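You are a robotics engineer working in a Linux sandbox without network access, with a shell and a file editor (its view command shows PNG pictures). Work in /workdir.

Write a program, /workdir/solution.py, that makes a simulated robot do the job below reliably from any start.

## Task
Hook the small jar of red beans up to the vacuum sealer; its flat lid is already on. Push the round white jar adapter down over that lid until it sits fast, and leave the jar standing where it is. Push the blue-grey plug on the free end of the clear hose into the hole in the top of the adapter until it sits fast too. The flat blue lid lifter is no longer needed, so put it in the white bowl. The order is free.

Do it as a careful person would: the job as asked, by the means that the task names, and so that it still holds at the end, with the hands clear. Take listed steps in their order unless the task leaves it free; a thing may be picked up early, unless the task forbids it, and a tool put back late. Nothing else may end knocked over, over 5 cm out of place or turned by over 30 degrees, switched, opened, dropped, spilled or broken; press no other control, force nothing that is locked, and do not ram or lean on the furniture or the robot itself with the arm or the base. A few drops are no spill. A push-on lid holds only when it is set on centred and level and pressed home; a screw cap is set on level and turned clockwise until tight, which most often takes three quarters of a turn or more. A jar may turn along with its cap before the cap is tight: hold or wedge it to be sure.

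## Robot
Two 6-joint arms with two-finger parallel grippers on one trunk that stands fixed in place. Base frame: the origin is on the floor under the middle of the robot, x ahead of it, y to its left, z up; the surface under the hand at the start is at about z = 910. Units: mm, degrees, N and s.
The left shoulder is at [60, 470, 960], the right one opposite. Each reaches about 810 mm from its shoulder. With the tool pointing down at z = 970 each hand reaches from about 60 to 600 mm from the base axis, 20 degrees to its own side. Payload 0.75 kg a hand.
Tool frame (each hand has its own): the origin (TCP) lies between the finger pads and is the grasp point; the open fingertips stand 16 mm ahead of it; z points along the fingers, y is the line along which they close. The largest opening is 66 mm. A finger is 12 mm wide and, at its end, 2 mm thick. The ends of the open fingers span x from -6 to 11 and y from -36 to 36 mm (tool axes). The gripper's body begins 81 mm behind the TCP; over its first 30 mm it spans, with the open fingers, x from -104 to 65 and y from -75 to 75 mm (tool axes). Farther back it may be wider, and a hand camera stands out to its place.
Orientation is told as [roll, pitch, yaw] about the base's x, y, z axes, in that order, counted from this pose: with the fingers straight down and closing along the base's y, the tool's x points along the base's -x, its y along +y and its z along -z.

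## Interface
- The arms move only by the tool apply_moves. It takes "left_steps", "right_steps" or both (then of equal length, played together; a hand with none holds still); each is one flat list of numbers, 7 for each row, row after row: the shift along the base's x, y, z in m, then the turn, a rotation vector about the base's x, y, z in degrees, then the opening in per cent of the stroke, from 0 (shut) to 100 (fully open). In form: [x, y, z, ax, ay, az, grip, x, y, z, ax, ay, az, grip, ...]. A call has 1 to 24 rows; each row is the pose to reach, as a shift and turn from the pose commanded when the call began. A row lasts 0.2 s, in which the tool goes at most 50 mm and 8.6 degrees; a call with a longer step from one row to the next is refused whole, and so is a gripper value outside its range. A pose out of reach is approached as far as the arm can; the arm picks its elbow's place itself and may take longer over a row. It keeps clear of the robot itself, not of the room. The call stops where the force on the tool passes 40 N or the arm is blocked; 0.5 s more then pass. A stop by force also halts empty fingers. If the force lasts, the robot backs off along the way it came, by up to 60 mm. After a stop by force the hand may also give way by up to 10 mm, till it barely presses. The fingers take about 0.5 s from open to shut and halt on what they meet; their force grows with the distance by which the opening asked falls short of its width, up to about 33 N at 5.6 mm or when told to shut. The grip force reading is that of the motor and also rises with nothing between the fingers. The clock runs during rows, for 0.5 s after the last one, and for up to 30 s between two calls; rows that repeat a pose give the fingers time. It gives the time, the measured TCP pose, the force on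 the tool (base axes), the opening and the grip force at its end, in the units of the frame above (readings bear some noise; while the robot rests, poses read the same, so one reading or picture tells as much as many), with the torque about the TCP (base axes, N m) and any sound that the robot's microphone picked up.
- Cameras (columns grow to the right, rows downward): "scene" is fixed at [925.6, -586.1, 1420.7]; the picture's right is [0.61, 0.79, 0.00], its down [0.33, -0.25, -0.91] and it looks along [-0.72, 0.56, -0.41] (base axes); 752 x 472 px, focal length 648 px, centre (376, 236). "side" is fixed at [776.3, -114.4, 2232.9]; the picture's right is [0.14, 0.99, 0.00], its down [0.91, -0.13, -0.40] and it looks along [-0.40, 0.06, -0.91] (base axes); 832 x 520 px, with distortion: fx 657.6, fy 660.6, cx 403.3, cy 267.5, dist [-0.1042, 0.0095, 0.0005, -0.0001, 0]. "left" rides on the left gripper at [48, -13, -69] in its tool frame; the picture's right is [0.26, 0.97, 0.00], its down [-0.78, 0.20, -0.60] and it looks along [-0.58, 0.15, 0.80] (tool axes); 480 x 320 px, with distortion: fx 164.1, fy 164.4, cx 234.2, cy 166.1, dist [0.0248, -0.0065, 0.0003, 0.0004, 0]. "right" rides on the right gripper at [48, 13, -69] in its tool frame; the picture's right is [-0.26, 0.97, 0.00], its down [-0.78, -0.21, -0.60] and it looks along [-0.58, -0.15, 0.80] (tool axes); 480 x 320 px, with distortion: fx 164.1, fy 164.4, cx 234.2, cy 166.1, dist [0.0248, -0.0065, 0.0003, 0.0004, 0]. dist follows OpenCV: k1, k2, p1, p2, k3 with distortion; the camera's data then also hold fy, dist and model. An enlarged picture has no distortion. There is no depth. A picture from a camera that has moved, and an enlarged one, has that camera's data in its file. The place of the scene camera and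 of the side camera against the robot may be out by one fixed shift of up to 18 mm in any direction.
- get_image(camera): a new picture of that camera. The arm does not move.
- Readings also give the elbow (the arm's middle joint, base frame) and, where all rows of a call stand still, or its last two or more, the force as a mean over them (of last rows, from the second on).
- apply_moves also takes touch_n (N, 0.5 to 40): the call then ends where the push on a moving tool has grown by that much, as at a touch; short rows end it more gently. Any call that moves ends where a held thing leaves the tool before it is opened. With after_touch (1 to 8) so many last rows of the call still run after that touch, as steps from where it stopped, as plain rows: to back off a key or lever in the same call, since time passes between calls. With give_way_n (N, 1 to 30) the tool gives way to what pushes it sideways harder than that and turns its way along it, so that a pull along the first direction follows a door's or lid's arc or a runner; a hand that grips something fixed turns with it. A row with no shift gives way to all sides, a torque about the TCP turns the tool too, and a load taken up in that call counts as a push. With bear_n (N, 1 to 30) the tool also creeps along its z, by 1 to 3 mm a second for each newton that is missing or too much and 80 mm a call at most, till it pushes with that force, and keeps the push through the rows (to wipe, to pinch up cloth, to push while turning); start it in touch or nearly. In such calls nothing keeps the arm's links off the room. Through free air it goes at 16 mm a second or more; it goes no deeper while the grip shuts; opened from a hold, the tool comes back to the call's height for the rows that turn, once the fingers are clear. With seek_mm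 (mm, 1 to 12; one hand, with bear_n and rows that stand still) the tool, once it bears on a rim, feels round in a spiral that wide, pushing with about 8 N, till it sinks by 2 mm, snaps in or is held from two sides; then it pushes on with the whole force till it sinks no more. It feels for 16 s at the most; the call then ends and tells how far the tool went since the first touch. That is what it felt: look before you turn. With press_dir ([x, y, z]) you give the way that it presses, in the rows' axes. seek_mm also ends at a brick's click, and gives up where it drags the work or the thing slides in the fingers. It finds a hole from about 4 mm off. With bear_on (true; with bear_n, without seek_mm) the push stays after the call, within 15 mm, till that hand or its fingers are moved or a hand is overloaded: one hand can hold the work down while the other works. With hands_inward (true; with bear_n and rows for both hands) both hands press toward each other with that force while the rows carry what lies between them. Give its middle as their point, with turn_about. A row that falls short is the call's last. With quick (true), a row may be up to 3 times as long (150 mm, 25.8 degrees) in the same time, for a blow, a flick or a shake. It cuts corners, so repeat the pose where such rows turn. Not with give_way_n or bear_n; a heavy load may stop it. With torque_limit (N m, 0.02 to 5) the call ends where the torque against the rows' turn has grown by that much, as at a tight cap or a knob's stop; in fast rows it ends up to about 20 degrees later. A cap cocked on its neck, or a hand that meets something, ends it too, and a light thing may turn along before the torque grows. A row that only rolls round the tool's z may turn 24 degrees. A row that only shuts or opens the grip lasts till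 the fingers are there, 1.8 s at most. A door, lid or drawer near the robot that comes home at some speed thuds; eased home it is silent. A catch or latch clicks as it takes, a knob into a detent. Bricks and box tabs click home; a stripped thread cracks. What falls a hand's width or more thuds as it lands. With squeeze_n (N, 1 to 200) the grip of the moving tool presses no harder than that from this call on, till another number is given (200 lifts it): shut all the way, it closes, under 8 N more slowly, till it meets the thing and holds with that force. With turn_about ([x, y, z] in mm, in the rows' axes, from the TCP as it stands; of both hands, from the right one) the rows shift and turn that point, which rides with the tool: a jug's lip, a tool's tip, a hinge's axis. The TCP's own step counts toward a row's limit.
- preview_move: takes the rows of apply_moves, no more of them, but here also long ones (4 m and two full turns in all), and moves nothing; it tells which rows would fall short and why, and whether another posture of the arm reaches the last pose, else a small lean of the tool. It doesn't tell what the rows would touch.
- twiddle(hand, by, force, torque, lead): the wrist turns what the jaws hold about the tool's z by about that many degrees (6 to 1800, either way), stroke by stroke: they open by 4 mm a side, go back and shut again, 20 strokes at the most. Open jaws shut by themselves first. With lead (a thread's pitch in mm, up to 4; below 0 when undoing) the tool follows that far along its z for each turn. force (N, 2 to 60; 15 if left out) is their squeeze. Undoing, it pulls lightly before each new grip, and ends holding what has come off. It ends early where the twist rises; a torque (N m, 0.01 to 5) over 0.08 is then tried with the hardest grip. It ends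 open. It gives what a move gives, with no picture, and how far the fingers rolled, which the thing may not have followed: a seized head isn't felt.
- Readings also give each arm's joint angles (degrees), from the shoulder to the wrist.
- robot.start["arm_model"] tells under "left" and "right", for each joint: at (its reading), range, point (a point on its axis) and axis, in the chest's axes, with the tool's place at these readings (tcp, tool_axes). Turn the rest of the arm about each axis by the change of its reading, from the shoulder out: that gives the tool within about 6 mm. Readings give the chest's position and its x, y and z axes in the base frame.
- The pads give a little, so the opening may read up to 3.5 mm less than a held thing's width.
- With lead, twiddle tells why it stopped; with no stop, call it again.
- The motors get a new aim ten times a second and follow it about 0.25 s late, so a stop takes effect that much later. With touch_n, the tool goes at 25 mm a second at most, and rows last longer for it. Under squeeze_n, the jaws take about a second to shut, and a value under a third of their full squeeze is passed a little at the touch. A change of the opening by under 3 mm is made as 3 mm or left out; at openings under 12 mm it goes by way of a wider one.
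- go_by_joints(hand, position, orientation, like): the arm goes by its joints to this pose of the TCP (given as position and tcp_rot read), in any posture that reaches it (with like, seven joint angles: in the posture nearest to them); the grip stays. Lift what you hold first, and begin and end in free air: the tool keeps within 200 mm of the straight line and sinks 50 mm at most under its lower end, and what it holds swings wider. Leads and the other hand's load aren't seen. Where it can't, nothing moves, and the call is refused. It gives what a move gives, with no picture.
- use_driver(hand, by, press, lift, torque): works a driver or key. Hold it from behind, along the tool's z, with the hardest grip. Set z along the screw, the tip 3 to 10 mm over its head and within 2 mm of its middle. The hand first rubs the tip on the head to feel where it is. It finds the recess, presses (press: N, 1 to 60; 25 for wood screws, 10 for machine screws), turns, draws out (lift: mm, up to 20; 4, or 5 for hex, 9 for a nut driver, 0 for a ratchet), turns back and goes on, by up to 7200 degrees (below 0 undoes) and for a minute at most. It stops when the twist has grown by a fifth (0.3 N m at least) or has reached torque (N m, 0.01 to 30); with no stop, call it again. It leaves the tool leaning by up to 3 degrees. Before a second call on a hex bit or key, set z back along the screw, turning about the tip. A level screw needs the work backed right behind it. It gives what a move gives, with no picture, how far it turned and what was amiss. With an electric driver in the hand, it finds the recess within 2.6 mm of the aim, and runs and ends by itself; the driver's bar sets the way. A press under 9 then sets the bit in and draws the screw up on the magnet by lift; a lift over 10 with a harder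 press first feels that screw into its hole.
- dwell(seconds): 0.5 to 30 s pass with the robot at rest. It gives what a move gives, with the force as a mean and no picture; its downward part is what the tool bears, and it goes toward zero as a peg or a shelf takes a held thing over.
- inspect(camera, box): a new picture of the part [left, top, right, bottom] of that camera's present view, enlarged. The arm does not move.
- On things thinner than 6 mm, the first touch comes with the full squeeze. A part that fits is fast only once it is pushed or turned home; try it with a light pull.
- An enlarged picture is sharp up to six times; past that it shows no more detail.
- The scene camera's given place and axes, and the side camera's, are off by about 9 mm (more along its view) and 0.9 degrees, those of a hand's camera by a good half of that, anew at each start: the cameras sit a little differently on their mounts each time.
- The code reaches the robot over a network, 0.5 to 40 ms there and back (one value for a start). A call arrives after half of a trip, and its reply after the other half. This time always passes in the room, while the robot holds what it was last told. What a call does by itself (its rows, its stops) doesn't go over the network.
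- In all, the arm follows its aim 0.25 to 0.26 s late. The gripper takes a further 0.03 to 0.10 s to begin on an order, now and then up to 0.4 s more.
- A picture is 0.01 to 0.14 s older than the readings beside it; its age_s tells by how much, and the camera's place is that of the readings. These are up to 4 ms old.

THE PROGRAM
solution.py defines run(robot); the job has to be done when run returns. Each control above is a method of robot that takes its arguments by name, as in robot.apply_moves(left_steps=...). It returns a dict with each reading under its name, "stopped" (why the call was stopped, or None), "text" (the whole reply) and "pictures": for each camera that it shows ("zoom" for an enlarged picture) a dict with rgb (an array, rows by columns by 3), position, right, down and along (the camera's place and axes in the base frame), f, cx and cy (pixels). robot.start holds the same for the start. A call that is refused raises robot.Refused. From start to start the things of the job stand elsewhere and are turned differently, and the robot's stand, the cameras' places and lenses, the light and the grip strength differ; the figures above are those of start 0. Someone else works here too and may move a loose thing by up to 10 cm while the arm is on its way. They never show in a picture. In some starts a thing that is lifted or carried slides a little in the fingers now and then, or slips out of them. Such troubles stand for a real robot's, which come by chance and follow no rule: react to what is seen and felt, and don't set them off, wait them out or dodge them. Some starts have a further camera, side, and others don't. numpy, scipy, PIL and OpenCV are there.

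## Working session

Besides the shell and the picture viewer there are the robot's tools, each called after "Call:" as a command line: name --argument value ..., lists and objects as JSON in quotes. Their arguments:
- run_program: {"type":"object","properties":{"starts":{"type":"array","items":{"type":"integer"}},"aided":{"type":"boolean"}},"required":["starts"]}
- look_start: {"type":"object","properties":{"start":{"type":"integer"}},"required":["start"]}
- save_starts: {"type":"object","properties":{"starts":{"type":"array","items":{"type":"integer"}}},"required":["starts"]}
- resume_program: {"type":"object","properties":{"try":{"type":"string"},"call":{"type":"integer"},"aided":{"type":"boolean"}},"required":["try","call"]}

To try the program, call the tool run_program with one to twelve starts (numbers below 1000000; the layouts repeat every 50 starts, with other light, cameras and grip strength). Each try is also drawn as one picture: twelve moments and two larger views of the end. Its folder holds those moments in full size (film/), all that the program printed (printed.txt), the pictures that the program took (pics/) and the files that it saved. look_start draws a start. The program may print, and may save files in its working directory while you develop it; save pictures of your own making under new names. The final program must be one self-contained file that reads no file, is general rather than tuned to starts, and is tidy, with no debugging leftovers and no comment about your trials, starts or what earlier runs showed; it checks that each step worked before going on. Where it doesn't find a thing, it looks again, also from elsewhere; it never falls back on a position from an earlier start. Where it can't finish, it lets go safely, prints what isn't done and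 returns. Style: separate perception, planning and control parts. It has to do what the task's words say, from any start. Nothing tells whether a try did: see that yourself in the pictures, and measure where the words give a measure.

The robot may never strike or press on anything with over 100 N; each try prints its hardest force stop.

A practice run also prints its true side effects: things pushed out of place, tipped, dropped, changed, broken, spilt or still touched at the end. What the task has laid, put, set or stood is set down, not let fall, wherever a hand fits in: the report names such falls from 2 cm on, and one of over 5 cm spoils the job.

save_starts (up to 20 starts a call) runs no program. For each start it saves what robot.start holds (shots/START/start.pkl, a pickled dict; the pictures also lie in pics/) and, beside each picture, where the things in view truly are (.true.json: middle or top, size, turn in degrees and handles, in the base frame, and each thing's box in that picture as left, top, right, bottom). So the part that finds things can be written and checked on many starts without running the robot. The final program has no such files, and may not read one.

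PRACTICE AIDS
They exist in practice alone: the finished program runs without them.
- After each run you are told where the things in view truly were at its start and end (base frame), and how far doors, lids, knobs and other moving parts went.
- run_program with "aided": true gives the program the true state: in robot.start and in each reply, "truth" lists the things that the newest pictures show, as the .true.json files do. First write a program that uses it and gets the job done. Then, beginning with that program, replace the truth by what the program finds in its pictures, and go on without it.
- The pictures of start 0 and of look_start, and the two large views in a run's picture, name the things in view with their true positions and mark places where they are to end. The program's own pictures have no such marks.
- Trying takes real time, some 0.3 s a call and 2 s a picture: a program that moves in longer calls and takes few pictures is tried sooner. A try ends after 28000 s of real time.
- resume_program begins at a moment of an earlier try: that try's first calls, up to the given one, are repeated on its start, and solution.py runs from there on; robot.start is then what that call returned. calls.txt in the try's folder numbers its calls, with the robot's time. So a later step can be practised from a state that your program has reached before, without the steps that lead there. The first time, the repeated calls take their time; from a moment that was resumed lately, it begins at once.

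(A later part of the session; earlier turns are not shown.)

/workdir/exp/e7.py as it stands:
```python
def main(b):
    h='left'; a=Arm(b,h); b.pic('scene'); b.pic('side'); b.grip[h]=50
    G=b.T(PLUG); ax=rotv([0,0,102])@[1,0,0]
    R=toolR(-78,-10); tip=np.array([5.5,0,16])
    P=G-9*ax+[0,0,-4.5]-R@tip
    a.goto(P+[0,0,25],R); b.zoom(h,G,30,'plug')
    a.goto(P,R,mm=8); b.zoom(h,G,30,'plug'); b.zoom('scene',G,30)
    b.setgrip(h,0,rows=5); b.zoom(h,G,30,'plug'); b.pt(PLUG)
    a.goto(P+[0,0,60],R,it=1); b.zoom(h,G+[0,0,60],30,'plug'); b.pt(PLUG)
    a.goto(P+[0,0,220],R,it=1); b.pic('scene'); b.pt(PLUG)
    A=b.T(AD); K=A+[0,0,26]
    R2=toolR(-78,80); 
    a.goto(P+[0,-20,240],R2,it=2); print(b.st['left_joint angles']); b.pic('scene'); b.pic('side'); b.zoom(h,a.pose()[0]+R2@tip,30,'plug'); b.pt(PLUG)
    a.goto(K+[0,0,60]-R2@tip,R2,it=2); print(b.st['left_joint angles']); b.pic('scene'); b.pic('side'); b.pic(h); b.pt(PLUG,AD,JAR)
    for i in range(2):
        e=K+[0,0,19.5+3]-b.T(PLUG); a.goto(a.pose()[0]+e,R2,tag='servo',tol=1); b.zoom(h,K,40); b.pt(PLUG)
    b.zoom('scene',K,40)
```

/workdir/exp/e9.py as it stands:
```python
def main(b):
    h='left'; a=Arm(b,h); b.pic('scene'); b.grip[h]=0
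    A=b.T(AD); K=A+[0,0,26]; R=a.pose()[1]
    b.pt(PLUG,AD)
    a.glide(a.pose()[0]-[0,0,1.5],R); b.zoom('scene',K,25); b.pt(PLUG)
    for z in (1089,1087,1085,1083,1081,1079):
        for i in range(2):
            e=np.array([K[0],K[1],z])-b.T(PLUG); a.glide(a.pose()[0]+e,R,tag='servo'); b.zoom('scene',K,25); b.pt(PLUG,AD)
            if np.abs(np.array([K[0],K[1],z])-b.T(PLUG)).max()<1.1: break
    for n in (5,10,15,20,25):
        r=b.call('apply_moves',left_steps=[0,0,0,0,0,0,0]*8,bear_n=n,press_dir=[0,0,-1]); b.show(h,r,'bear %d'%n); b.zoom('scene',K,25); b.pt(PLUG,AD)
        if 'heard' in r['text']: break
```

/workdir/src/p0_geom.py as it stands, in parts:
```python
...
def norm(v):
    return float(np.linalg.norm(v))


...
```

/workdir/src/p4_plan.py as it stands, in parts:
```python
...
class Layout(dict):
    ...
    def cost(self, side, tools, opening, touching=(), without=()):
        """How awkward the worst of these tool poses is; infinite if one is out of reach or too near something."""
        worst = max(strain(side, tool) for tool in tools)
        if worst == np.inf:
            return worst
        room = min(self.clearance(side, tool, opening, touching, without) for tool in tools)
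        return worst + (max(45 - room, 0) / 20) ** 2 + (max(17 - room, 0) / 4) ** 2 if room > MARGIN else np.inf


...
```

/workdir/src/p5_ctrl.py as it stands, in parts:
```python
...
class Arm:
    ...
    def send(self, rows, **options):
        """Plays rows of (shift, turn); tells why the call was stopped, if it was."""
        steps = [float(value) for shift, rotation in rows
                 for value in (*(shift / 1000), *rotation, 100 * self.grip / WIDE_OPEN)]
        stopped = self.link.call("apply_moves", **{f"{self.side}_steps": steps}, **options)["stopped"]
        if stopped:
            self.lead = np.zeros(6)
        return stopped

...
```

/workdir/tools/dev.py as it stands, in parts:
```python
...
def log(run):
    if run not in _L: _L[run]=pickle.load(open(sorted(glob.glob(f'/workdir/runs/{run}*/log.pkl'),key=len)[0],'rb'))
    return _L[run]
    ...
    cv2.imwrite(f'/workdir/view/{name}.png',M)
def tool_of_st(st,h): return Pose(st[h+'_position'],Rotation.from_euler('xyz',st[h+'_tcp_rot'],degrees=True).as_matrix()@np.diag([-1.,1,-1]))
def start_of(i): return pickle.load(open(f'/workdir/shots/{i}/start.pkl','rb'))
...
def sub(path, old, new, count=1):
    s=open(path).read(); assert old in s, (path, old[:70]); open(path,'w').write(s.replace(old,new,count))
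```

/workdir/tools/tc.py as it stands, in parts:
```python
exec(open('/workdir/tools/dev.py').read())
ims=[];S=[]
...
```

```bash
cd /workdir; cat > /tmp/oor.py <<'EOF'
exec(open('/workdir/tools/dev.py').read())
import re
kinds=collections.Counter(); bends=[]; offs=[]
for f in sorted(glob.glob('/workdir/runs/0[12]*/log.pkl')):
    if int(f.split('/')[-2][:3])<19: continue
    Lg=pickle.load(open(f,'rb')); prev=None; mb=999
    for e in Lg:
        if e['name']=='apply_moves':
            for l in e['r']['text'].split('\n'):
                if ':' in l and l.split(':')[0].startswith(('left_','right_','chest','time_s')): continue
                kinds[re.sub(r'[-\d.]+','#',l)[:110]]+=1
                if 'out of reach' in l or 'short' in l: print(f.split('/')[-2],e['n'],l[:170])
            side='left' if 'left_steps' in e['kw'] else 'right'
            mb=min(mb,e['st'][side+'_joint angles'][3])
            if prev is not None and not e['r']['stopped'] and 'bear_n' not in e['kw']:
                d=np.array(e['st'][side+'_position'])-prev[side+'_position']-1000*np.array(e['kw'][side+'_steps'][-7:-4])
                offs.append((round(norm(d),1),f.split('/')[-2],e['n'],len(e['kw'][side+'_steps'])//7))
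        prev=e['st'] if 'left_position' in e['st'] and 'right_position' in e['st'] else prev
    bends.append(round(mb))
for k,v in kinds.most_common(): print(v,k)
print(sorted(bends)); offs.sort(); print(np.percentile([o[0] for o in offs],[50,90,99,99.9])); print(offs[-14:])
EOF
python /tmp/oor.py
```

```text
019_start26 1 left hand out of reach, approached as far as the arm can: row 2 (row 2: joint 5 at its end (1 is at the shoulder); short by 5.0 mm and 0.0 degrees)
020_start16 201 left hand out of reach, approached as far as the arm can: row 14 (row 14: joint 5 at its end (1 is at the shoulder); short by 4.0 mm and 4.0 degrees)
020_start17 2 right hand out of reach, approached as far as the arm can: row 2 (row 2: joint 5 at its end (1 is at the shoulder); short by 9.0 mm and 0.0 degrees)
020_start17 3 right hand out of reach, approached as far as the arm can: row 1 (row 1: joint 5 at its end (1 is at the shoulder); short by 9.0 mm and 0.0 degrees)
020_start17 4 right hand out of reach, approached as far as the arm can: row 1 (row 1: joint 5 at its end (1 is at the shoulder); short by 8.0 mm and 0.0 degrees)
020_start17 5 right hand out of reach, approached as far as the arm can: row 1 (row 1: joint 5 at its end (1 is at the shoulder); short by 8.0 mm and 0.0 degrees)
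021_start28 275 left hand out of reach, approached as far as the arm can: row 8 (row 8: joint 5 at its end (1 is at the shoulder); short by 4.0 mm and 0.0 degrees)
021_start29 1 left hand out of reach, approached as far as the arm can: row 2 (row 2: joint 5 at its end (1 is at the shoulder); short by 8.0 mm and 0.0 degrees)
021_start29 2 left hand out of reach, approached as far as the arm can: row 1 (row 1: joint 5 at its end (1 is at the shoulder); short by 7.0 mm and 0.0 degrees)
021_start29 3 left hand out of reach, approached as far as the arm can: row 1 (row 1: joint 5 at its end (1 is at the shoulder); short by 8.0 mm and 0.0 degrees)
021_start29 4 left hand out of reach, approached as far as the arm can: row 1 (row 1: joint 5 at its end (1 is at the shoulder); short by 7.0 mm and 0.0 degrees)
021_start29 5 right hand out of reach, approached as far as the arm can: row 1 (row 1: joint 5 at its end (1 is at the shoulder); short by 4.0 mm and 0.0 degrees)
021_start29 6 right hand out of reach, approached as far as the arm can: row 1 (row 1: joint 5 at its end (1 is at the shoulder); short by 6.0 mm and 0.0 degrees)
021_start29 7 right hand out of reach, approached as far as the arm can: row 1 (row 1: joint 5 at its end (1 is at the shoulder); short by 6.0 mm and 0.0 degrees)
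021_start29 8 right hand out of reach, approached as far as the arm can: row 1 (row 1: joint 5 at its end (1 is at the shoulder); short by 6.0 mm and 0.0 degrees)
021_start33 2 right hand out of reach, approached as far as the arm can: row 2 (row 2: joint 5 at its end (1 is at the shoulder); short by 10.0 mm and 0.0 degrees)
021_start33 3 right hand out of reach, approached as far as the arm can: row 1 (row 1: joint 5 at its end (1 is at the shoulder); short by 9.0 mm and 0.0 degrees)
021_start33 4 right hand out of reach, approached as far as the arm can: row 1 (row 1: joint 5 at its end (1 is at the shoulder); short by 9.0 mm and 0.0 degrees)
021_start33 5 right hand out of reach, approached as far as the arm can: row 1 (row 1: joint 5 at its end (1 is at the shoulder); short by 7.0 mm and 0.0 degrees)
022_start22 2 right hand out of reach, approached as far as the arm can: row 1 (row 1: joint 5 at its end (1 is at the shoulder); short by 4.0 mm and 0.0 degrees)
022_start22 3 right hand out of reach, approached as far as the arm can: row 1 (row 1: joint 5 at its end (1 is at the shoulder); short by 8.0 mm and 0.0 degrees)
022_start22 4 right hand out of reach, approached as far as the arm can: row 1 (row 1: joint 5 at its end (1 is at the shoulder); short by 6.0 mm and 0.0 degrees)
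022_start22 5 right hand out of reach, approached as far as the arm can: row 1 (row 1: joint 5 at its end (1 is at the shoulder); short by 8.0 mm and 0.0 degrees)
022_start29 1 left hand out of reach, approached as far as the arm can: row 2 (row 2: joint 5 at its end (1 is at the shoulder); short by 8.0 mm and 0.0 degrees)
022_start29 2 left hand out of reach, approached as far as the arm can: row 1 (row 1: joint 5 at its end (1 is at the shoulder); short by 7.0 mm and 0.0 degrees)
022_start29 3 right hand out of reach, approached as far as the arm can: row 1 (row 1: joint 5 at its end (1 is at the shoulder); short by 4.0 mm and 0.0 degrees)
022_start29 4 right hand out of reach, approached as far as the arm can: row 1 (row 1: joint 5 at its end (1 is at the shoulder); short by 5.0 mm and 0.0 degrees)
022_start29 5 right hand out of reach, approached as far as the arm can: row 1 (row 1: joint 5 at its end (1 is at the shoulder); short by 5.0 mm and 0.0 degrees)
022_start29 6 right hand out of reach, approached as far as the arm can: row 1 (row 1: joint 5 at its end (1 is at the shoulder); short by 5.0 mm and 0.0 degrees)
022_start8 2 right hand out of reach, approached as far as the arm can: row 2 (row 2: joint 5 at its end (1 is at the shoulder); short by 4.0 mm and 0.0 degrees)
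023_start11 2 right hand out of reach, approached as far as the arm can: row 2 (row 2: joint 5 at its end (1 is at the shoulder); short by 10.0 mm and 0.0 degrees)
023_start11 3 right hand out of reach, approached as far as the arm can: row 1 (row 1: joint 5 at its end (1 is at the shoulder); short by 9.0 mm and 0.0 degrees)
023_start11 4 right hand out of reach, approached as far as the arm can: row 1 (row 1: joint 5 at its end (1 is at the shoulder); short by 9.0 mm and 0.0 degrees)
023_start11 5 right hand out of reach, approached as far as the arm can: row 1 (row 1: joint 5 at its end (1 is at the shoulder); short by 6.0 mm and 0.0 degrees)
023_start22 2 right hand out of reach, approached as far as the arm can: row 1 (row 1: joint 5 at its end (1 is at the shoulder); short by 4.0 mm and 0.0 degrees)
023_start22 3 right hand out of reach, approached as far as the arm can: row 1 (row 1: joint 5 at its end (1 is at the shoulder); short by 8.0 mm and 0.0 degrees)
023_start22 4 right hand out of reach, approached as far as the arm can: row 1 (row 1: joint 5 at its end (1 is at the shoulder); short by 6.0 mm and 0.0 degrees)
023_start22 5 right hand out of reach, approached as far as the arm can: row 1 (row 1: joint 5 at its end (1 is at the shoulder); short by 8.0 mm and 0.0 degrees)
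023_start24 2 right hand out of reach, approached as far as the arm can: row 2 (row 2: joint 5 at its end (1 is at the shoulder); short by 9.0 mm and 0.0 degrees)
023_start24 3 right hand out of reach, approached as far as the arm can: row 1 (row 1: joint 5 at its end (1 is at the shoulder); short by 8.0 mm and 0.0 degrees)
023_start24 4 right hand out of reach, approached as far as the arm can: row 1 (row 1: joint 5 at its end (1 is at the shoulder); short by 8.0 mm and 0.0 degrees)
023_start24 5 right hand out of reach, approached as far as the arm can: row 1 (row 1: joint 5 at its end (1 is at the shoulder); short by 9.0 mm and 0.0 degrees)
023_start24 215 left hand out of reach, approached as far as the arm can: row 4 (row 4: the arm would meet the other arm; short by 3.0 mm and 4.0 degrees)
023_start24 216 left hand out of reach, approached as far as the arm can: row 1 (row 1: the arm would meet the other arm; short by 6.0 mm and 5.0 degrees)
023_start24 217 left hand out of reach, approached as far as the arm can: row 1 (row 1: the arm would meet the other arm; short by 6.0 mm and 5.0 degrees)
023_start24 220 left hand out of reach, approached as far as the arm can: row 1 (row 1: the arm would meet the other arm; short by 4.0 mm and 5.0 degrees)
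023_start24 221 left hand out of reach, approached as far as the arm can: row 1 (row 1: the arm would meet the other arm; short by 5.0 mm and 5.0 degrees)
023_start24 222 left hand out of reach, approached as far as the arm can: row 1 (row 1: the arm would meet the other arm; short by 5.0 mm and 5.0 degrees)
023_start24 225 left hand out of reach, approached as far as the arm can: row 1 (row 1: the arm would meet the other arm; short by 6.0 mm and 5.0 degrees)
023_start24 226 left hand out of reach, approached as far as the arm can: row 1 (row 1: the arm would meet the other arm; short by 5.0 mm and 5.0 degrees)
023_start24 227 left hand out of reach, approached as far as the arm can: row 1 (row 1: the arm would meet the other arm; short by 5.0 mm and 5.0 degrees)
023_start24 230 left hand out of reach, approached as far as the arm can: row 1 (row 1: the arm would meet the other arm; short by 5.0 mm and 5.0 degrees)
023_start24 231 left hand out of reach, approached as far as the arm can: row 1 (row 1: the arm would meet the other arm; short by 5.0 mm and 5.0 degrees)
023_start24 232 left hand out of reach, approached as far as the arm can: row 1 (row 1: the arm would meet the other arm; short by 6.0 mm and 5.0 degrees)
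023_start24 235 left hand out of reach, approached as far as the arm can: row 1 (row 1: the arm would meet the other arm; short by 8.0 mm and 4.0 degrees)
023_start24 236 left hand out of reach, approached as far as the arm can: row 1 (row 1: the arm would meet the other arm; short by 8.0 mm and 4.0 degrees)
023_start24 237 left hand out of reach, approached as far as the arm can: row 1 (row 1: the arm would meet the other arm; short by 7.0 mm and 4.0 degrees)
023_start24 240 left hand out of reach, approached as far as the arm can: row 1 (row 1: the arm would meet the other arm; short by 7.0 mm and 4.0 degrees)
023_start24 241 left hand out of reach, approached as far as the arm can: row 1 (row 1: the arm would meet the other arm; short by 7.0 mm and 4.0 degrees)
023_start24 242 left hand out of reach, approached as far as the arm can: row 1 (row 1: the arm would meet the other arm; short by 7.0 mm and 4.0 degrees)
023_start24 245 left hand out of reach, approached as far as the arm can: row 1 (row 1: the arm would meet the other arm; short by 8.0 mm and 4.0 degrees)
023_start24 246 left hand out of reach, approached as far as the arm can: row 1 (row 1: the arm would meet the other arm; short by 8.0 mm and 4.0 degrees)
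023_start24 247 left hand out of reach, approached as far as the arm can: row 1 (row 1: the arm would meet the other arm; short by 8.0 mm and 4.0 degrees)
023_start24 250 left hand out of reach, approached as far as the arm can: row 1 (row 1: the arm would meet the other arm; short by 7.0 mm and 4.0 degrees)
023_start24 251 left hand out of reach, approached as far as the arm can: row 1 (row 1: the arm would meet the other arm; short by 8.0 mm and 4.0 degrees)
023_start24 252 left hand out of reach, approached as far as the arm can: row 1 (row 1: the arm would meet the other arm; short by 7.0 mm and 4.0 degrees)
023_start24 255 left hand out of reach, approached as far as the arm can: row 1 (row 1: the arm would meet the other arm; short by 7.0 mm and 4.0 degrees)
023_start24 256 left hand out of reach, approached as far as the arm can: row 1 (row 1: the arm would meet the other arm; short by 7.0 mm and 4.0 degrees)
023_start24 257 left hand out of reach, approached as far as the arm can: row 1 (row 1: the arm would meet the other arm; short by 7.0 mm and 4.0 degrees)
023_start24 260 left hand out of reach, approached as far as the arm can: row 1 (row 1: the arm would meet the other arm; short by 7.0 mm and 4.0 degrees)
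023_start24 261 left hand out of reach, approached as far as the arm can: row 1 (row 1: the arm would meet the other arm; short by 8.0 mm and 4.0 degrees)
023_start24 262 left hand out of reach, approached as far as the arm can: row 1 (row 1: the arm would meet the other arm; short by 7.0 mm and 4.0 degrees)
023_start24 265 left hand out of reach, approached as far as the arm can: row 1 (row 1: the arm would meet the other arm; short by 7.0 mm and 4.0 degrees)
023_start24 266 left hand out of reach, approached as far as the arm can: row 1 (row 1: the arm would meet the other arm; short by 8.0 mm and 4.0 degrees)
023_start24 267 left hand out of reach, approached as far as the arm can: row 1 (row 1: the arm would meet the other arm; short by 7.0 mm and 4.0 degrees)
023_start24 270 left hand out of reach, approached as far as the arm can: row 1 (row 1: the arm would meet the other arm; short by 8.0 mm and 4.0 degrees)
023_start24 271 left hand out of reach, approached as far as the arm can: row 1 (row 1: the arm would meet the other arm; short by 8.0 mm and 4.0 degrees)
023_start24 272 left hand out of reach, approached as far as the arm can: row 1 (row 1: the arm would meet the other arm; short by 8.0 mm and 4.0 degrees)
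023_start24 275 left hand out of reach, approached as far as the arm can: row 1 (row 1: the arm would meet the other arm; short by 8.0 mm and 0.0 degrees)
023_start24 276 left hand out of reach, approached as far as the arm can: row 1 (row 1: the arm would meet the other arm; short by 7.0 mm and 0.0 degrees)
023_start24 277 left hand out of reach, approached as far as the arm can: row 1 (row 1: the arm would meet the other arm; short by 7.0 mm and 0.0 degrees)
023_start24 278 left hand out of reach, approached as far as the arm can: row 1 (row 1: the arm would meet the other arm; short by 7.0 mm and 0.0 degrees)
023_start24 279 left hand out of reach, approached as far as the arm can: row 2 (row 2: the arm would meet the other arm; short by 5.0 mm and 0.0 degrees)
023_start24 282 left hand out of reach, approached as far as the arm can: row 1 (row 1: the arm would meet the other arm; short by 11.0 mm and 6.0 degrees)
023_start24 283 left hand out of reach, approached as far as the arm can: row 1 (row 1: the arm would meet the other arm; short by 4.0 mm and 5.0 degrees)
023_start24 284 left hand out of reach, approached as far as the arm can: row 1 (row 1: the arm would meet the other arm; short by 4.0 mm and 5.0 degrees)
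023_start24 287 left hand out of reach, approached as far as the arm can: row 1 (row 1: the arm would meet the other arm; short by 3.0 mm and 6.0 degrees)
023_start24 288 left hand out of reach, approached as far as the arm can: row 1 (row 1: the arm would meet the other arm; short by 4.0 mm and 6.0 degrees)
023_start24 289 left hand out of reach, approached as far as the arm can: row 1 (row 1: the arm would meet the other arm; short by 4.0 mm and 6.0 degrees)
023_start24 292 left hand out of reach, approached as far as the arm can: row 1 (row 1: the arm would meet the other arm; short by 4.0 mm and 6.0 degrees)
023_start24 293 left hand out of reach, approached as far as the arm can: row 1 (row 1: the arm would meet the other arm; short by 4.0 mm and 6.0 degrees)
023_start24 294 left hand out of reach, approached as far as the arm can: row 1 (row 1: the arm would meet the other arm; short by 3.0 mm and 6.0 degrees)
023_start24 297 left hand out of reach, approached as far as the arm can: row 1 (row 1: the arm would meet the other arm; short by 4.0 mm and 6.0 degrees)
023_start24 298 left hand out of reach, approached as far as the arm can: row 1 (row 1: the arm would meet the other arm; short by 3.0 mm and 6.0 degrees)
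023_start24 299 left hand out of reach, approached as far as the arm can: row 1 (row 1: the arm would meet the other arm; short by 4.0 mm and 6.0 degrees)
< truncated lines 96-307 >
...647 left hand out of reach, approached as far as the arm can: row 1 (row 1: the arm would meet the other arm; short by 3.0 mm and 6.0 degrees)
023_start24 648 left hand out of reach, approached as far as the arm can: row 1 (row 1: the arm would meet the other arm; short by 3.0 mm and 6.0 degrees)
023_start24 649 left hand out of reach, approached as far as the arm can: row 1 (row 1: the arm would meet the other arm; short by 3.0 mm and 6.0 degrees)
023_start24 652 left hand out of reach, approached as far as the arm can: row 1 (row 1: the arm would meet the other arm; short by 3.0 mm and 6.0 degrees)
023_start24 653 left hand out of reach, approached as far as the arm can: row 1 (row 1: the arm would meet the other arm; short by 4.0 mm and 6.0 degrees)
023_start24 654 left hand out of reach, approached as far as the arm can: row 1 (row 1: the arm would meet the other arm; short by 3.0 mm and 6.0 degrees)
023_start24 657 left hand out of reach, approached as far as the arm can: row 1 (row 1: the arm would meet the other arm; short by 3.0 mm and 6.0 degrees)
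023_start24 658 left hand out of reach, approached as far as the arm can: row 1 (row 1: the arm would meet the other arm; short by 4.0 mm and 6.0 degrees)
023_start24 659 left hand out of reach, approached as far as the arm can: row 1 (row 1: the arm would meet the other arm; short by 4.0 mm and 6.0 degrees)
023_start24 662 left hand out of reach, approached as far as the arm can: row 1 (row 1: the arm would meet the other arm; short by 4.0 mm and 6.0 degrees)
023_start24 663 left hand out of reach, approached as far as the arm can: row 1 (row 1: the arm would meet the other arm; short by 4.0 mm and 6.0 degrees)
023_start24 664 left hand out of reach, approached as far as the arm can: row 1 (row 1: the arm would meet the other arm; short by 3.0 mm and 6.0 degrees)
023_start24 667 left hand out of reach, approached as far as the arm can: row 1 (row 1: the arm would meet the other arm; short by 4.0 mm and 6.0 degrees)
023_start24 668 left hand out of reach, approached as far as the arm can: row 1 (row 1: the arm would meet the other arm; short by 4.0 mm and 6.0 degrees)
023_start24 669 left hand out of reach, approached as far as the arm can: row 1 (row 1: the arm would meet the other arm; short by 4.0 mm and 6.0 degrees)
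023_start24 672 left hand out of reach, approached as far as the arm can: row 1 (row 1: the arm would meet the other arm; short by 4.0 mm and 6.0 degrees)
023_start24 673 left hand out of reach, approached as far as the arm can: row 1 (row 1: the arm would meet the other arm; short by 3.0 mm and 6.0 degrees)
023_start24 674 left hand out of reach, approached as far as the arm can: row 1 (row 1: the arm would meet the other arm; short by 4.0 mm and 6.0 degrees)
023_start24 677 left hand out of reach, approached as far as the arm can: row 1 (row 1: the arm would meet the other arm; short by 9.0 mm and 0.0 degrees)
023_start24 678 left hand out of reach, approached as far as the arm can: row 1 (row 1: the arm would meet the other arm; short by 8.0 mm and 0.0 degrees)
023_start24 679 left hand out of reach, approached as far as the arm can: row 1 (row 1: the arm would meet the other arm; short by 8.0 mm and 0.0 degrees)
023_start24 680 left hand out of reach, approached as far as the arm can: row 1 (row 1: the arm would meet the other arm; short by 7.0 mm and 0.0 degrees)
023_start24 681 left hand out of reach, approached as far as the arm can: row 1 (row 1: the arm would meet the other arm; short by 7.0 mm and 0.0 degrees)
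023_start24 684 left hand out of reach, approached as far as the arm can: row 1 (row 1: the arm would meet the other arm; short by 3.0 mm and 6.0 degrees)
023_start24 685 left hand out of reach, approached as far as the arm can: row 1 (row 1: the arm would meet the other arm; short by 3.0 mm and 6.0 degrees)
023_start24 686 left hand out of reach, approached as far as the arm can: row 1 (row 1: the arm would meet the other arm; short by 3.0 mm and 6.0 degrees)
023_start24 689 left hand out of reach, approached as far as the arm can: row 1 (row 1: the arm would meet the other arm; short by 2.0 mm and 6.0 degrees)
023_start24 690 left hand out of reach, approached as far as the arm can: row 1 (row 1: the arm would meet the other arm; short by 3.0 mm and 6.0 degrees)
023_start24 691 left hand out of reach, approached as far as the arm can: row 1 (row 1: the arm would meet the other arm; short by 3.0 mm and 6.0 degrees)
023_start24 694 left hand out of reach, approached as far as the arm can: row 1 (row 1: the arm would meet the other arm; short by 3.0 mm and 6.0 degrees)
023_start24 695 left hand out of reach, approached as far as the arm can: row 1 (row 1: the arm would meet the other arm; short by 3.0 mm and 6.0 degrees)
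023_start24 696 left hand out of reach, approached as far as the arm can: row 1 (row 1: the arm would meet the other arm; short by 3.0 mm and 6.0 degrees)
023_start24 699 left hand out of reach, approached as far as the arm can: row 1 (row 1: the arm would meet the other arm; short by 3.0 mm and 6.0 degrees)
023_start24 700 left hand out of reach, approached as far as the arm can: row 1 (row 1: the arm would meet the other arm; short by 3.0 mm and 6.0 degrees)
023_start24 701 left hand out of reach, approached as far as the arm can: row 1 (row 1: the arm would meet the other arm; short by 3.0 mm and 6.0 degrees)
023_start24 704 left hand out of reach, approached as far as the arm can: row 1 (row 1: the arm would meet the other arm; short by 3.0 mm and 6.0 degrees)
023_start24 705 left hand out of reach, approached as far as the arm can: row 1 (row 1: the arm would meet the other arm; short by 4.0 mm and 6.0 degrees)
023_start24 706 left hand out of reach, approached as far as the arm can: row 1 (row 1: the arm would meet the other arm; short by 4.0 mm and 6.0 degrees)
023_start24 709 left hand out of reach, approached as far as the arm can: row 1 (row 1: the arm would meet the other arm; short by 4.0 mm and 6.0 degrees)
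023_start24 710 left hand out of reach, approached as far as the arm can: row 1 (row 1: the arm would meet the other arm; short by 3.0 mm and 6.0 degrees)
023_start24 711 left hand out of reach, approached as far as the arm can: row 1 (row 1: the arm would meet the other arm; short by 3.0 mm and 6.0 degrees)
023_start24 714 left hand out of reach, approached as far as the arm can: row 1 (row 1: the arm would meet the other arm; short by 3.0 mm and 6.0 degrees)
023_start24 715 left hand out of reach, approached as far as the arm can: row 1 (row 1: the arm would meet the other arm; short by 4.0 mm and 6.0 degrees)
023_start24 716 left hand out of reach, approached as far as the arm can: row 1 (row 1: the arm would meet the other arm; short by 4.0 mm and 6.0 degrees)
023_start24 719 left hand out of reach, approached as far as the arm can: row 1 (row 1: the arm would meet the other arm; short by 4.0 mm and 6.0 degrees)
023_start24 720 left hand out of reach, approached as far as the arm can: row 1 (row 1: the arm would meet the other arm; short by 4.0 mm and 6.0 degrees)
023_start24 721 left hand out of reach, approached as far as the arm can: row 1 (row 1: the arm would meet the other arm; short by 4.0 mm and 6.0 degrees)
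023_start24 724 left hand out of reach, approached as far as the arm can: row 1 (row 1: the arm would meet the other arm; short by 4.0 mm and 6.0 degrees)
023_start24 725 left hand out of reach, approached as far as the arm can: row 1 (row 1: the arm would meet the other arm; short by 4.0 mm and 6.0 degrees)
023_start24 726 left hand out of reach, approached as far as the arm can: row 1 (row 1: the arm would meet the other arm; short by 4.0 mm and 6.0 degrees)
023_start24 729 left hand out of reach, approached as far as the arm can: row 1 (row 1: the arm would meet the other arm; short by 4.0 mm and 6.0 degrees)
023_start24 730 left hand out of reach, approached as far as the arm can: row 1 (row 1: the arm would meet the other arm; short by 4.0 mm and 6.0 degrees)
023_start24 731 left hand out of reach, approached as far as the arm can: row 1 (row 1: the arm would meet the other arm; short by 4.0 mm and 6.0 degrees)
023_start24 734 left hand out of reach, approached as far as the arm can: row 1 (row 1: the arm would meet the other arm; short by 4.0 mm and 6.0 degrees)
023_start24 735 left hand out of reach, approached as far as the arm can: row 1 (row 1: the arm would meet the other arm; short by 4.0 mm and 6.0 degrees)
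023_start24 736 left hand out of reach, approached as far as the arm can: row 1 (row 1: the arm would meet the other arm; short by 4.0 mm and 6.0 degrees)
023_start24 739 left hand out of reach, approached as far as the arm can: row 1 (row 1: the arm would meet the other arm; short by 4.0 mm and 6.0 degrees)
023_start24 740 left hand out of reach, approached as far as the arm can: row 1 (row 1: the arm would meet the other arm; short by 4.0 mm and 6.0 degrees)
023_start24 741 left hand out of reach, approached as far as the arm can: row 1 (row 1: the arm would meet the other arm; short by 4.0 mm and 6.0 degrees)
023_start24 744 left hand out of reach, approached as far as the arm can: row 1 (row 1: the arm would meet the other arm; short by 8.0 mm and 0.0 degrees)
023_start24 745 left hand out of reach, approached as far as the arm can: row 1 (row 1: the arm would meet the other arm; short by 8.0 mm and 0.0 degrees)
023_start24 746 left hand out of reach, approached as far as the arm can: row 1 (row 1: the arm would meet the other arm; short by 8.0 mm and 0.0 degrees)
023_start24 747 left hand out of reach, approached as far as the arm can: row 1 (row 1: the arm would meet the other arm; short by 8.0 mm and 0.0 degrees)
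023_start24 748 left hand out of reach, approached as far as the arm can: row 1 (row 1: the arm would meet the other arm; short by 6.0 mm and 0.0 degrees)
024_start24 2 right hand out of reach, approached as far as the arm can: row 2 (row 2: joint 5 at its end (1 is at the shoulder); short by 9.0 mm and 0.0 degrees)
024_start24 3 right hand out of reach, approached as far as the arm can: row 1 (row 1: joint 5 at its end (1 is at the shoulder); short by 8.0 mm and 0.0 degrees)
024_start24 4 right hand out of reach, approached as far as the arm can: row 1 (row 1: joint 5 at its end (1 is at the shoulder); short by 7.0 mm and 0.0 degrees)
024_start24 5 right hand out of reach, approached as far as the arm can: row 1 (row 1: joint 5 at its end (1 is at the shoulder); short by 5.0 mm and 0.0 degrees)
024_start49 1 left hand out of reach, approached as far as the arm can: row 2 (row 2: joint 5 at its end (1 is at the shoulder); short by 4.0 mm and 0.0 degrees)
024_start49 245 left hand out of reach, approached as far as the arm can: row 1 (row 1: the arm can't take that pose from this posture; short by 0.0 mm and 3.0 degrees)
026_start56 3 left hand out of reach, approached as far as the arm can: row 2 (row 2: joint 5 at its end (1 is at the shoulder); short by 6.0 mm and 0.0 degrees)
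026_start59 4 right hand out of reach, approached as far as the arm can: row 2 (row 2: joint 5 at its end (1 is at the shoulder); short by 4.0 mm and 0.0 degrees)
026_start60 4 right hand out of reach, approached as far as the arm can: row 2 (row 2: joint 5 at its end (1 is at the shoulder); short by 9.0 mm and 0.0 degrees)
026_start60 5 right hand out of reach, approached as far as the arm can: row 1 (row 1: joint 5 at its end (1 is at the shoulder); short by 5.0 mm and 0.0 degrees)
026_start60 6 right hand out of reach, approached as far as the arm can: row 1 (row 1: joint 5 at its end (1 is at the shoulder); short by 5.0 mm and 0.0 degrees)
026_start60 7 right hand out of reach, approached as far as the arm can: row 1 (row 1: joint 5 at its end (1 is at the shoulder); short by 8.0 mm and 0.0 degrees)
026_start62 3 left hand out of reach, approached as far as the arm can: row 2 (row 2: joint 5 at its end (1 is at the shoulder); short by 10.0 mm and 0.0 degrees)
026_start62 4 left hand out of reach, approached as far as the arm can: row 1 (row 1: joint 5 at its end (1 is at the shoulder); short by 5.0 mm and 0.0 degrees)
026_start62 5 left hand out of reach, approached as far as the arm can: row 1 (row 1: joint 5 at its end (1 is at the shoulder); short by 9.0 mm and 0.0 degrees)
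026_start62 6 left hand out of reach, approached as far as the arm can: row 1 (row 1: joint 5 at its end (1 is at the shoulder); short by 9.0 mm and 0.0 degrees)
028_start126 3 left hand out of reach, approached as far as the arm can: row 1 (row 1: joint 5 at its end (1 is at the shoulder); short by 4.0 mm and 0.0 degrees)
028_start126 4 left hand out of reach, approached as far as the arm can: row 1 (row 1: joint 5 at its end (1 is at the shoulder); short by 7.0 mm and 0.0 degrees)
028_start126 5 left hand out of reach, approached as far as the arm can: row 1 (row 1: joint 5 at its end (1 is at the shoulder); short by 6.0 mm and 0.0 degrees)
028_start126 6 left hand out of reach, approached as far as the arm can: row 1 (row 1: joint 5 at its end (1 is at the shoulder); short by 6.0 mm and 0.0 degrees)
6326 left joints allow a turn about the tool's z of: [#, #]
2665 right joints allow a turn about the tool's z of: [#, #]
820 stops so far: #, the hardest at # N
328 left hand out of reach, approached as far as the arm can: row # (row #: the arm would meet the other arm; shor
97 heard: snap
42 right hand out of reach, approached as far as the arm can: row # (row #: joint # at its end (# is at the shoul
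19 left hand out of reach, approached as far as the arm can: row # (row #: joint # at its end (# is at the should
4 stopped in row # (right hand): the force on the tool passed its limit at # N (the readings are from after the 
4 stopped in row # (left hand): the force on the tool passed its limit at # N (the readings are from after the s
4 stopped in row # (left hand): the held thing left the tool; the commanded pose is now the measured one
3 stopped in row # (right hand): the held thing left the tool; the commanded pose is now the measured one
1 heard: pop
1 left hand out of reach, approached as far as the arm can: row # (row #: the arm can't take that pose from this
[12, 13, 14, 14, 14, 15, 15, 21, 22, 23, 24, 26, 26, 26, 26, 27, 27, 28, 28, 28, 28, 28, 30, 30, 30, 30, 31, 31, 31, 32, 32, 34, 35, 36, 38, 38, 39, 39, 39, 40, 40, 40, 40, 42, 42, 43, 44, 44, 45, 46, 48, 60, 78]
[ 5.3  19.2  55.15 64.27]
[(64.1, '023_start24', 323, 12), (64.1, '023_start24', 324, 12), (64.2, '023_start24', 322, 12), (64.2, '023_start24', 332, 12), (64.2, '023_start24', 333, 12), (64.3, '023_start24', 334, 12), (64.4, '023_start24', 327, 12), (64.4, '023_start24', 328, 12), (64.4, '023_start24', 329, 12), (64.4, '023_start24', 337, 12), (64.4, '023_start24', 338, 12), (64.4, '023_start24', 339, 12), (85.6, '020_start16', 201, 21), (126.1, '021_start28', 275, 24)]
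```

```bash
cd /workdir && (python tools/k.py 0 25 > /tmp/k_old_a.txt & python tools/k.py 25 50 > /tmp/k_old_b.txt; wait); cat /tmp/k_old_a.txt /tmp/k_old_b.txt | cut -c1-230
```

```text
 0 | r  16/ 10>  16/ 10 c1.2 g62 | l -75/ 32> -75/ 32 c0.0 g63 w3 | l 102/  9>-100/ 80 c1.0 g50 w3 2s
 1 | r 120/ 23> 101/ 20 c3.0 g56* | l -75/ 32> -75/ 32 c0.0 g63 w3 | l 102/ 29> 102/ 29 c0.3 g40 RELAY[59 12] l 102/  0>-100/ 90 c1.1 g40 w3 3s
 2 | l -75/ 32> -75/ 32 c0.0 g45 w3 | r  69/ 10>  69/  9 c1.7 g30 | l 102/  9>-100/ 80 c1.0 g47 w3 2s
 3 | r   7/ 10>   8/ 10 c2.9 g18 | l -44/ 32> -44/ 32 c0.0 g53 w3 | l 102/ 29> 102/ 29 c0.5 g37 RELAY[59 12] l 102/  0>-100/ 90 c1.8 g38 w3 2s
 4 | l -29/ 44> -29/ 44 c0.0 g51 w3 | r 102/  0> 102/  0 c0.9 g69 | l 102/  0>-100/ 90 c1.2 g41 w3 2s
 5 | r  94/  9>  63/  9 c1.1 g55 | l  14/ 32>  14/ 32 c0.0 g45 w3 | l 102/  0>-100/ 90 c1.5 g31 w3 2s
 6 | r 119/  0> 104/  0 c1.0 g41 | l -90/ 56> -90/ 56 c0.1 g48 w3 | l 102/  9>-110/ 80 c1.2 g75 w3 2s
 7 | r  94/  0>  94/  0 c0.9 g57 | l   0/ 56> -14/ 56 c0.5 g32 w3 | l 102/  0>-110/ 90 c2.6 g22 w3 2s
 8 | r  26/ 23>  31/ 19 c3.1 g33* | l -75/ 44> -75/ 44 c0.0 g57 w3 | l 102/  9>-110/ 80 c1.1 g75 w3 2s
 9 | r  78/  0>  78/  0 c0.9 g72 | l -29/ 32> -29/ 32 c1.1 g25 w3 | l 102/ 29> 102/ 29 c0.5 g39 RELAY[59 12] l 102/  0>-110/ 90 c1.6 g32 w3 3s
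10 | r   6/  9>   6/  9 c1.0 g50 | l-105/ 56> -90/ 56 c0.8 g42 w3 | l 102/  9>-100/ 80 c1.1 g75 w3 2s
11 | r  13/ 20>  13/ 20 c2.6 g26 | l-105/ 56> -90/ 56 c0.5 g33 w3 | l 102/  9>-100/ 80 c1.1 g57 w3 2s
12 | r 111/ 15>  94/  9 c2.6 g31* | r  44/ 32>  44/ 32 c0.1 g41 RELAY[-147  123] l   0/ 56> -14/ 56 c0.4 g34 w3 | l -78/  9>-120/100 c3.6 g32 w3 2s
13 | r 106/ 23>  71/ 19 c3.0 g56* | l   0/ 32>   0/ 32 c0.0 g45 w3 | l 102/ 29> 102/ 29 c0.3 g40 RELAY[-59 -12] l 102/  0> -90/ 90 c1.1 g47 w3 3s
14 | r 116/  0> 101/  0 c1.0 g72 | l -75/ 56> -90/ 56 c0.4 g48 w3 | l 102/  9>-110/ 80 c1.2 g75 w3 2s
15 | r 144/ 23> 109/ 19 c3.2 g51* | l-105/ 20>-105/ 20 c0.4 g32 w3 | l 102/  9>-100/ 80 c0.9 g75 w3 2s
16 | r  92/ 10>  92/ 10 c1.0 g43 | r  59/ 20>  59/ 20 c0.0 g45 RELAY[-29 -18] l   0/ 56> -14/ 56 c0.9 g30 w3 | l 102/  9>-100/ 80 c1.2 g50 w3 2s
17 | r  72/ 10>  72/ 10 c1.4 g42 | l   0/ 44>   0/ 44 c0.0 g50 w3 | l 102/ 29> 102/ 29 c0.6 g37 RELAY[59 12] l 102/  0>-100/ 90 c2.0 g33 w3 2s
18 | r  12/  0>  12/  0 c0.9 g64 | l -90/ 44> -90/ 44 c0.0 g56 w3 | l 102/  0>-110/ 90 c1.3 g47 w3 2s
19 | r  11/ 10>  11/ 10 c2.3 g25 | l   0/ 32>   0/ 32 c0.0 g44 w3 | l  87/  0>-110/ 90 c2.2 g31* w3 2s
20 | r  20/  0>  20/  0 c0.9 g47 | l -14/ 56> -29/ 56 c0.1 g42 w3 | l  87/  0>-120/ 90 c3.9 g19* w3 1s
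21 | r  40/ 10>  40/ 10 c1.0 g60 | l  14/ 56>   0/ 56 c0.1 g48 w3 | l 102/ 29> 102/ 29 c0.3 g40 RELAY[59 12] l 102/  0>-100/ 90 c2.0 g26 w3 2s
22 | r -19/ 12> -18/  0 c2.1 g61* | l -90/ 44> -90/ 44 c0.0 g41 w3 | l 102/  9>-110/ 80 c1.1 g75 w3 2s
23 | r  -7/ 10>  -8/ 10 c2.2 g23 | l-105/ 32>-105/ 32 c0.0 g53 w3 | l 102/  9>-110/ 80 c1.1 g75 w3 2s
24 | r  13/ 23>  18/ 19 c3.3 g29* | l -29/ 44> -29/ 44 c0.0 g57 w3 | l 102/  0>-110/ 90 c1.2 g52 w3 2s
25 | r  31/  0>  31/  0 c1.5 g30 | l-105/ 44>-105/ 44 c0.0 g51 w3 | l 102/  9>-110/ 80 c1.2 g75 w3 2s
26 | l -89/ 40> -44/ 40 c3.3 g18 RELAY[  24 -136] r -44/  0> -44/  0 c1.0 g42 | r  29/ 20>  29/ 20 c0.0 g50 RELAY[-152   29] l -14/ 56> -14/ 56 c0.1 g47 w3 | l 102/  9>-100/ 80 c1.2 g75 w3 4s
27 | r  86/  9>  55/  9 c1.2 g41 | l -14/ 20> -14/ 20 c0.0 g47 w3 | l 102/  9>-100/ 80 c0.9 g75 w3 2s
28 | l -75/ 32> -75/ 32 c0.0 g62 w3 | r 104/ 20>  89/ 20 c2.2 g53 | l 102/ 29> 102/ 29 c0.3 g37 RELAY[59 12] l 102/  0>-100/ 90 c1.1 g38 w3 3s
29 | r  33/  0>  33/  0 c0.9 g55 | l -29/ 32> -29/ 32 c0.0 g53 w3 | l 102/  0>-100/ 90 c3.0 g18 w3 2s
30 | r 138/ 20> 107/ 20 c2.0 g53 | l -75/ 44> -90/ 44 c0.1 g57 w3 | l 102/  0>-100/ 90 c1.0 g45 w3 2s
31 | l  14/ 44>   0/ 44 c0.1 g45 w3 | r -19/ 15> -16/ 10 c2.6 g31* | l 102/  0>-100/ 90 c1.2 g37 w3 2s
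32 | r  89/ 20>  89/ 20 c1.3 g43 | l -44/ 44> -15/ 44 c0.1 g55 w3 | l 102/  0>-110/ 90 c1.2 g47 w3 2s
33 | r  66/ 10>  66/  9 c1.2 g55 | l -75/ 44> -75/ 44 c0.0 g57 w3 | l -92/ 40> -78/ 39 c3.6 g17* RELAY[59 12] l 102/  0>-100/ 90 c2.0 g34 w3 2s
34 | r  52/ 10>  52/ 10 c1.2 g52 | l -75/ 32> -75/ 32 c0.0 g63 w3 | l 102/ 29> 102/ 29 c0.4 g40 RELAY[59 12] l 102/  0>-100/ 90 c1.1 g40 w3 3s
35 | r  95/ 10>  95/ 10 c1.1 g62 | l   0/ 56>   0/ 56 c0.5 g32 w3 | l 102/  0>-100/ 90 c1.2 g48 w3 2s
36 | r  65/ 20>  65/ 20 c2.2 g50 | l  29/ 44>  29/ 44 c0.1 g49 w3 | l 102/ 29> 102/ 29 c0.3 g40 RELAY[-59 -12] l 102/  0> -90/ 90 c1.5 g33 w3 2s
37 | r  92/ 23>  88/ 19 c2.9 g49* | l  29/ 56>   0/ 56 c0.3 g39 w3 | l 102/  0>-100/ 90 c2.0 g26 w3 2s
38 | r  -2/ 15>   0/  9 c2.1 g51* | l -75/ 44> -75/ 44 c0.0 g57 w3 | l 102/  9>-110/ 80 c1.0 g75 w3 2s
39 | l -75/ 32> -75/ 32 c0.0 g47 w3 | r 114/ 15>  97/ 10 c2.2 g46* | l 102/  0>-110/ 90 c1.1 g46 w3 2s
40 | r  14/  9>  14/  9 c1.0 g57 | l -29/ 56> -14/ 56 c0.0 g48 w3 | l 102/  0>-100/ 90 c1.6 g34 w3 2s
41 | r -11/ 15>  -9/  9 c2.1 g65* | l -59/ 32> -59/ 32 c0.0 g57 w3 | l 102/  0> -90/ 90 c2.5 g20 w3 2s
42 | r  86/ 20>  86/ 20 c1.8 g39 | l  14/ 56>   0/ 56 c1.2 g24 w3 | l 102/  0>-100/ 90 c1.1 g46 w3 2s
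43 | r  20/ 23>  10/ 19 c2.8 g56* | l -75/ 20> -75/ 20 c0.0 g67 w3 | l -83/ 41> -78/ 38 c6.3 g15* RELAY[59 12] l 102/ 12>-100/ 90 c3.1 g33* w3 3s
44 | r  91/ 20>  91/ 20 c1.7 g49 | l -44/ 44> -59/ 44 c0.0 g57 w3 | l 102/ 29> 102/ 29 c0.3 g40 RELAY[59 12] l 102/  0>-100/ 90 c1.5 g33 w3 2s
45 | r  -3/ 29>  41/ 29 c1.0 g38 RELAY[ 25 -47] r  41/ 10>  41/ 10 c1.1 g40 | l-105/ 44>-105/ 44 c0.1 g45 w3 | l 102/  9>-110/ 80 c1.1 g75 w3 3s
46 | r   4/ 20>   4/ 19 c2.0 g53 | l   0/ 32>   0/ 32 c0.9 g29 w3 | l 102/  0>-100/ 90 c2.9 g18 w3 2s
47 | r 102/  9> 102/  9 c1.4 g32 | l -44/ 32> -44/ 32 c0.0 g51 w3 | l 102/  0>-100/ 90 c1.1 g53 w3 2s
48 | r  13/  0>  13/  0 c1.0 g42 | r  29/ 32>  29/ 32 c0.0 g52 RELAY[-81 -37] l -14/ 56> -14/ 56 c0.5 g38 w3 | l 102/  0>-110/ 90 c1.9 g43 w3 2s
49 | r  52/  9>  52/  9 c1.0 g55 | r  44/ 32>   0/ 32 c0.1 g46 RELAY[-33 -45] l -29/ 56> -14/ 56 c0.6 g31 w3 | l 102/  0>-100/ 90 c1.3 g57 w3 2s
```

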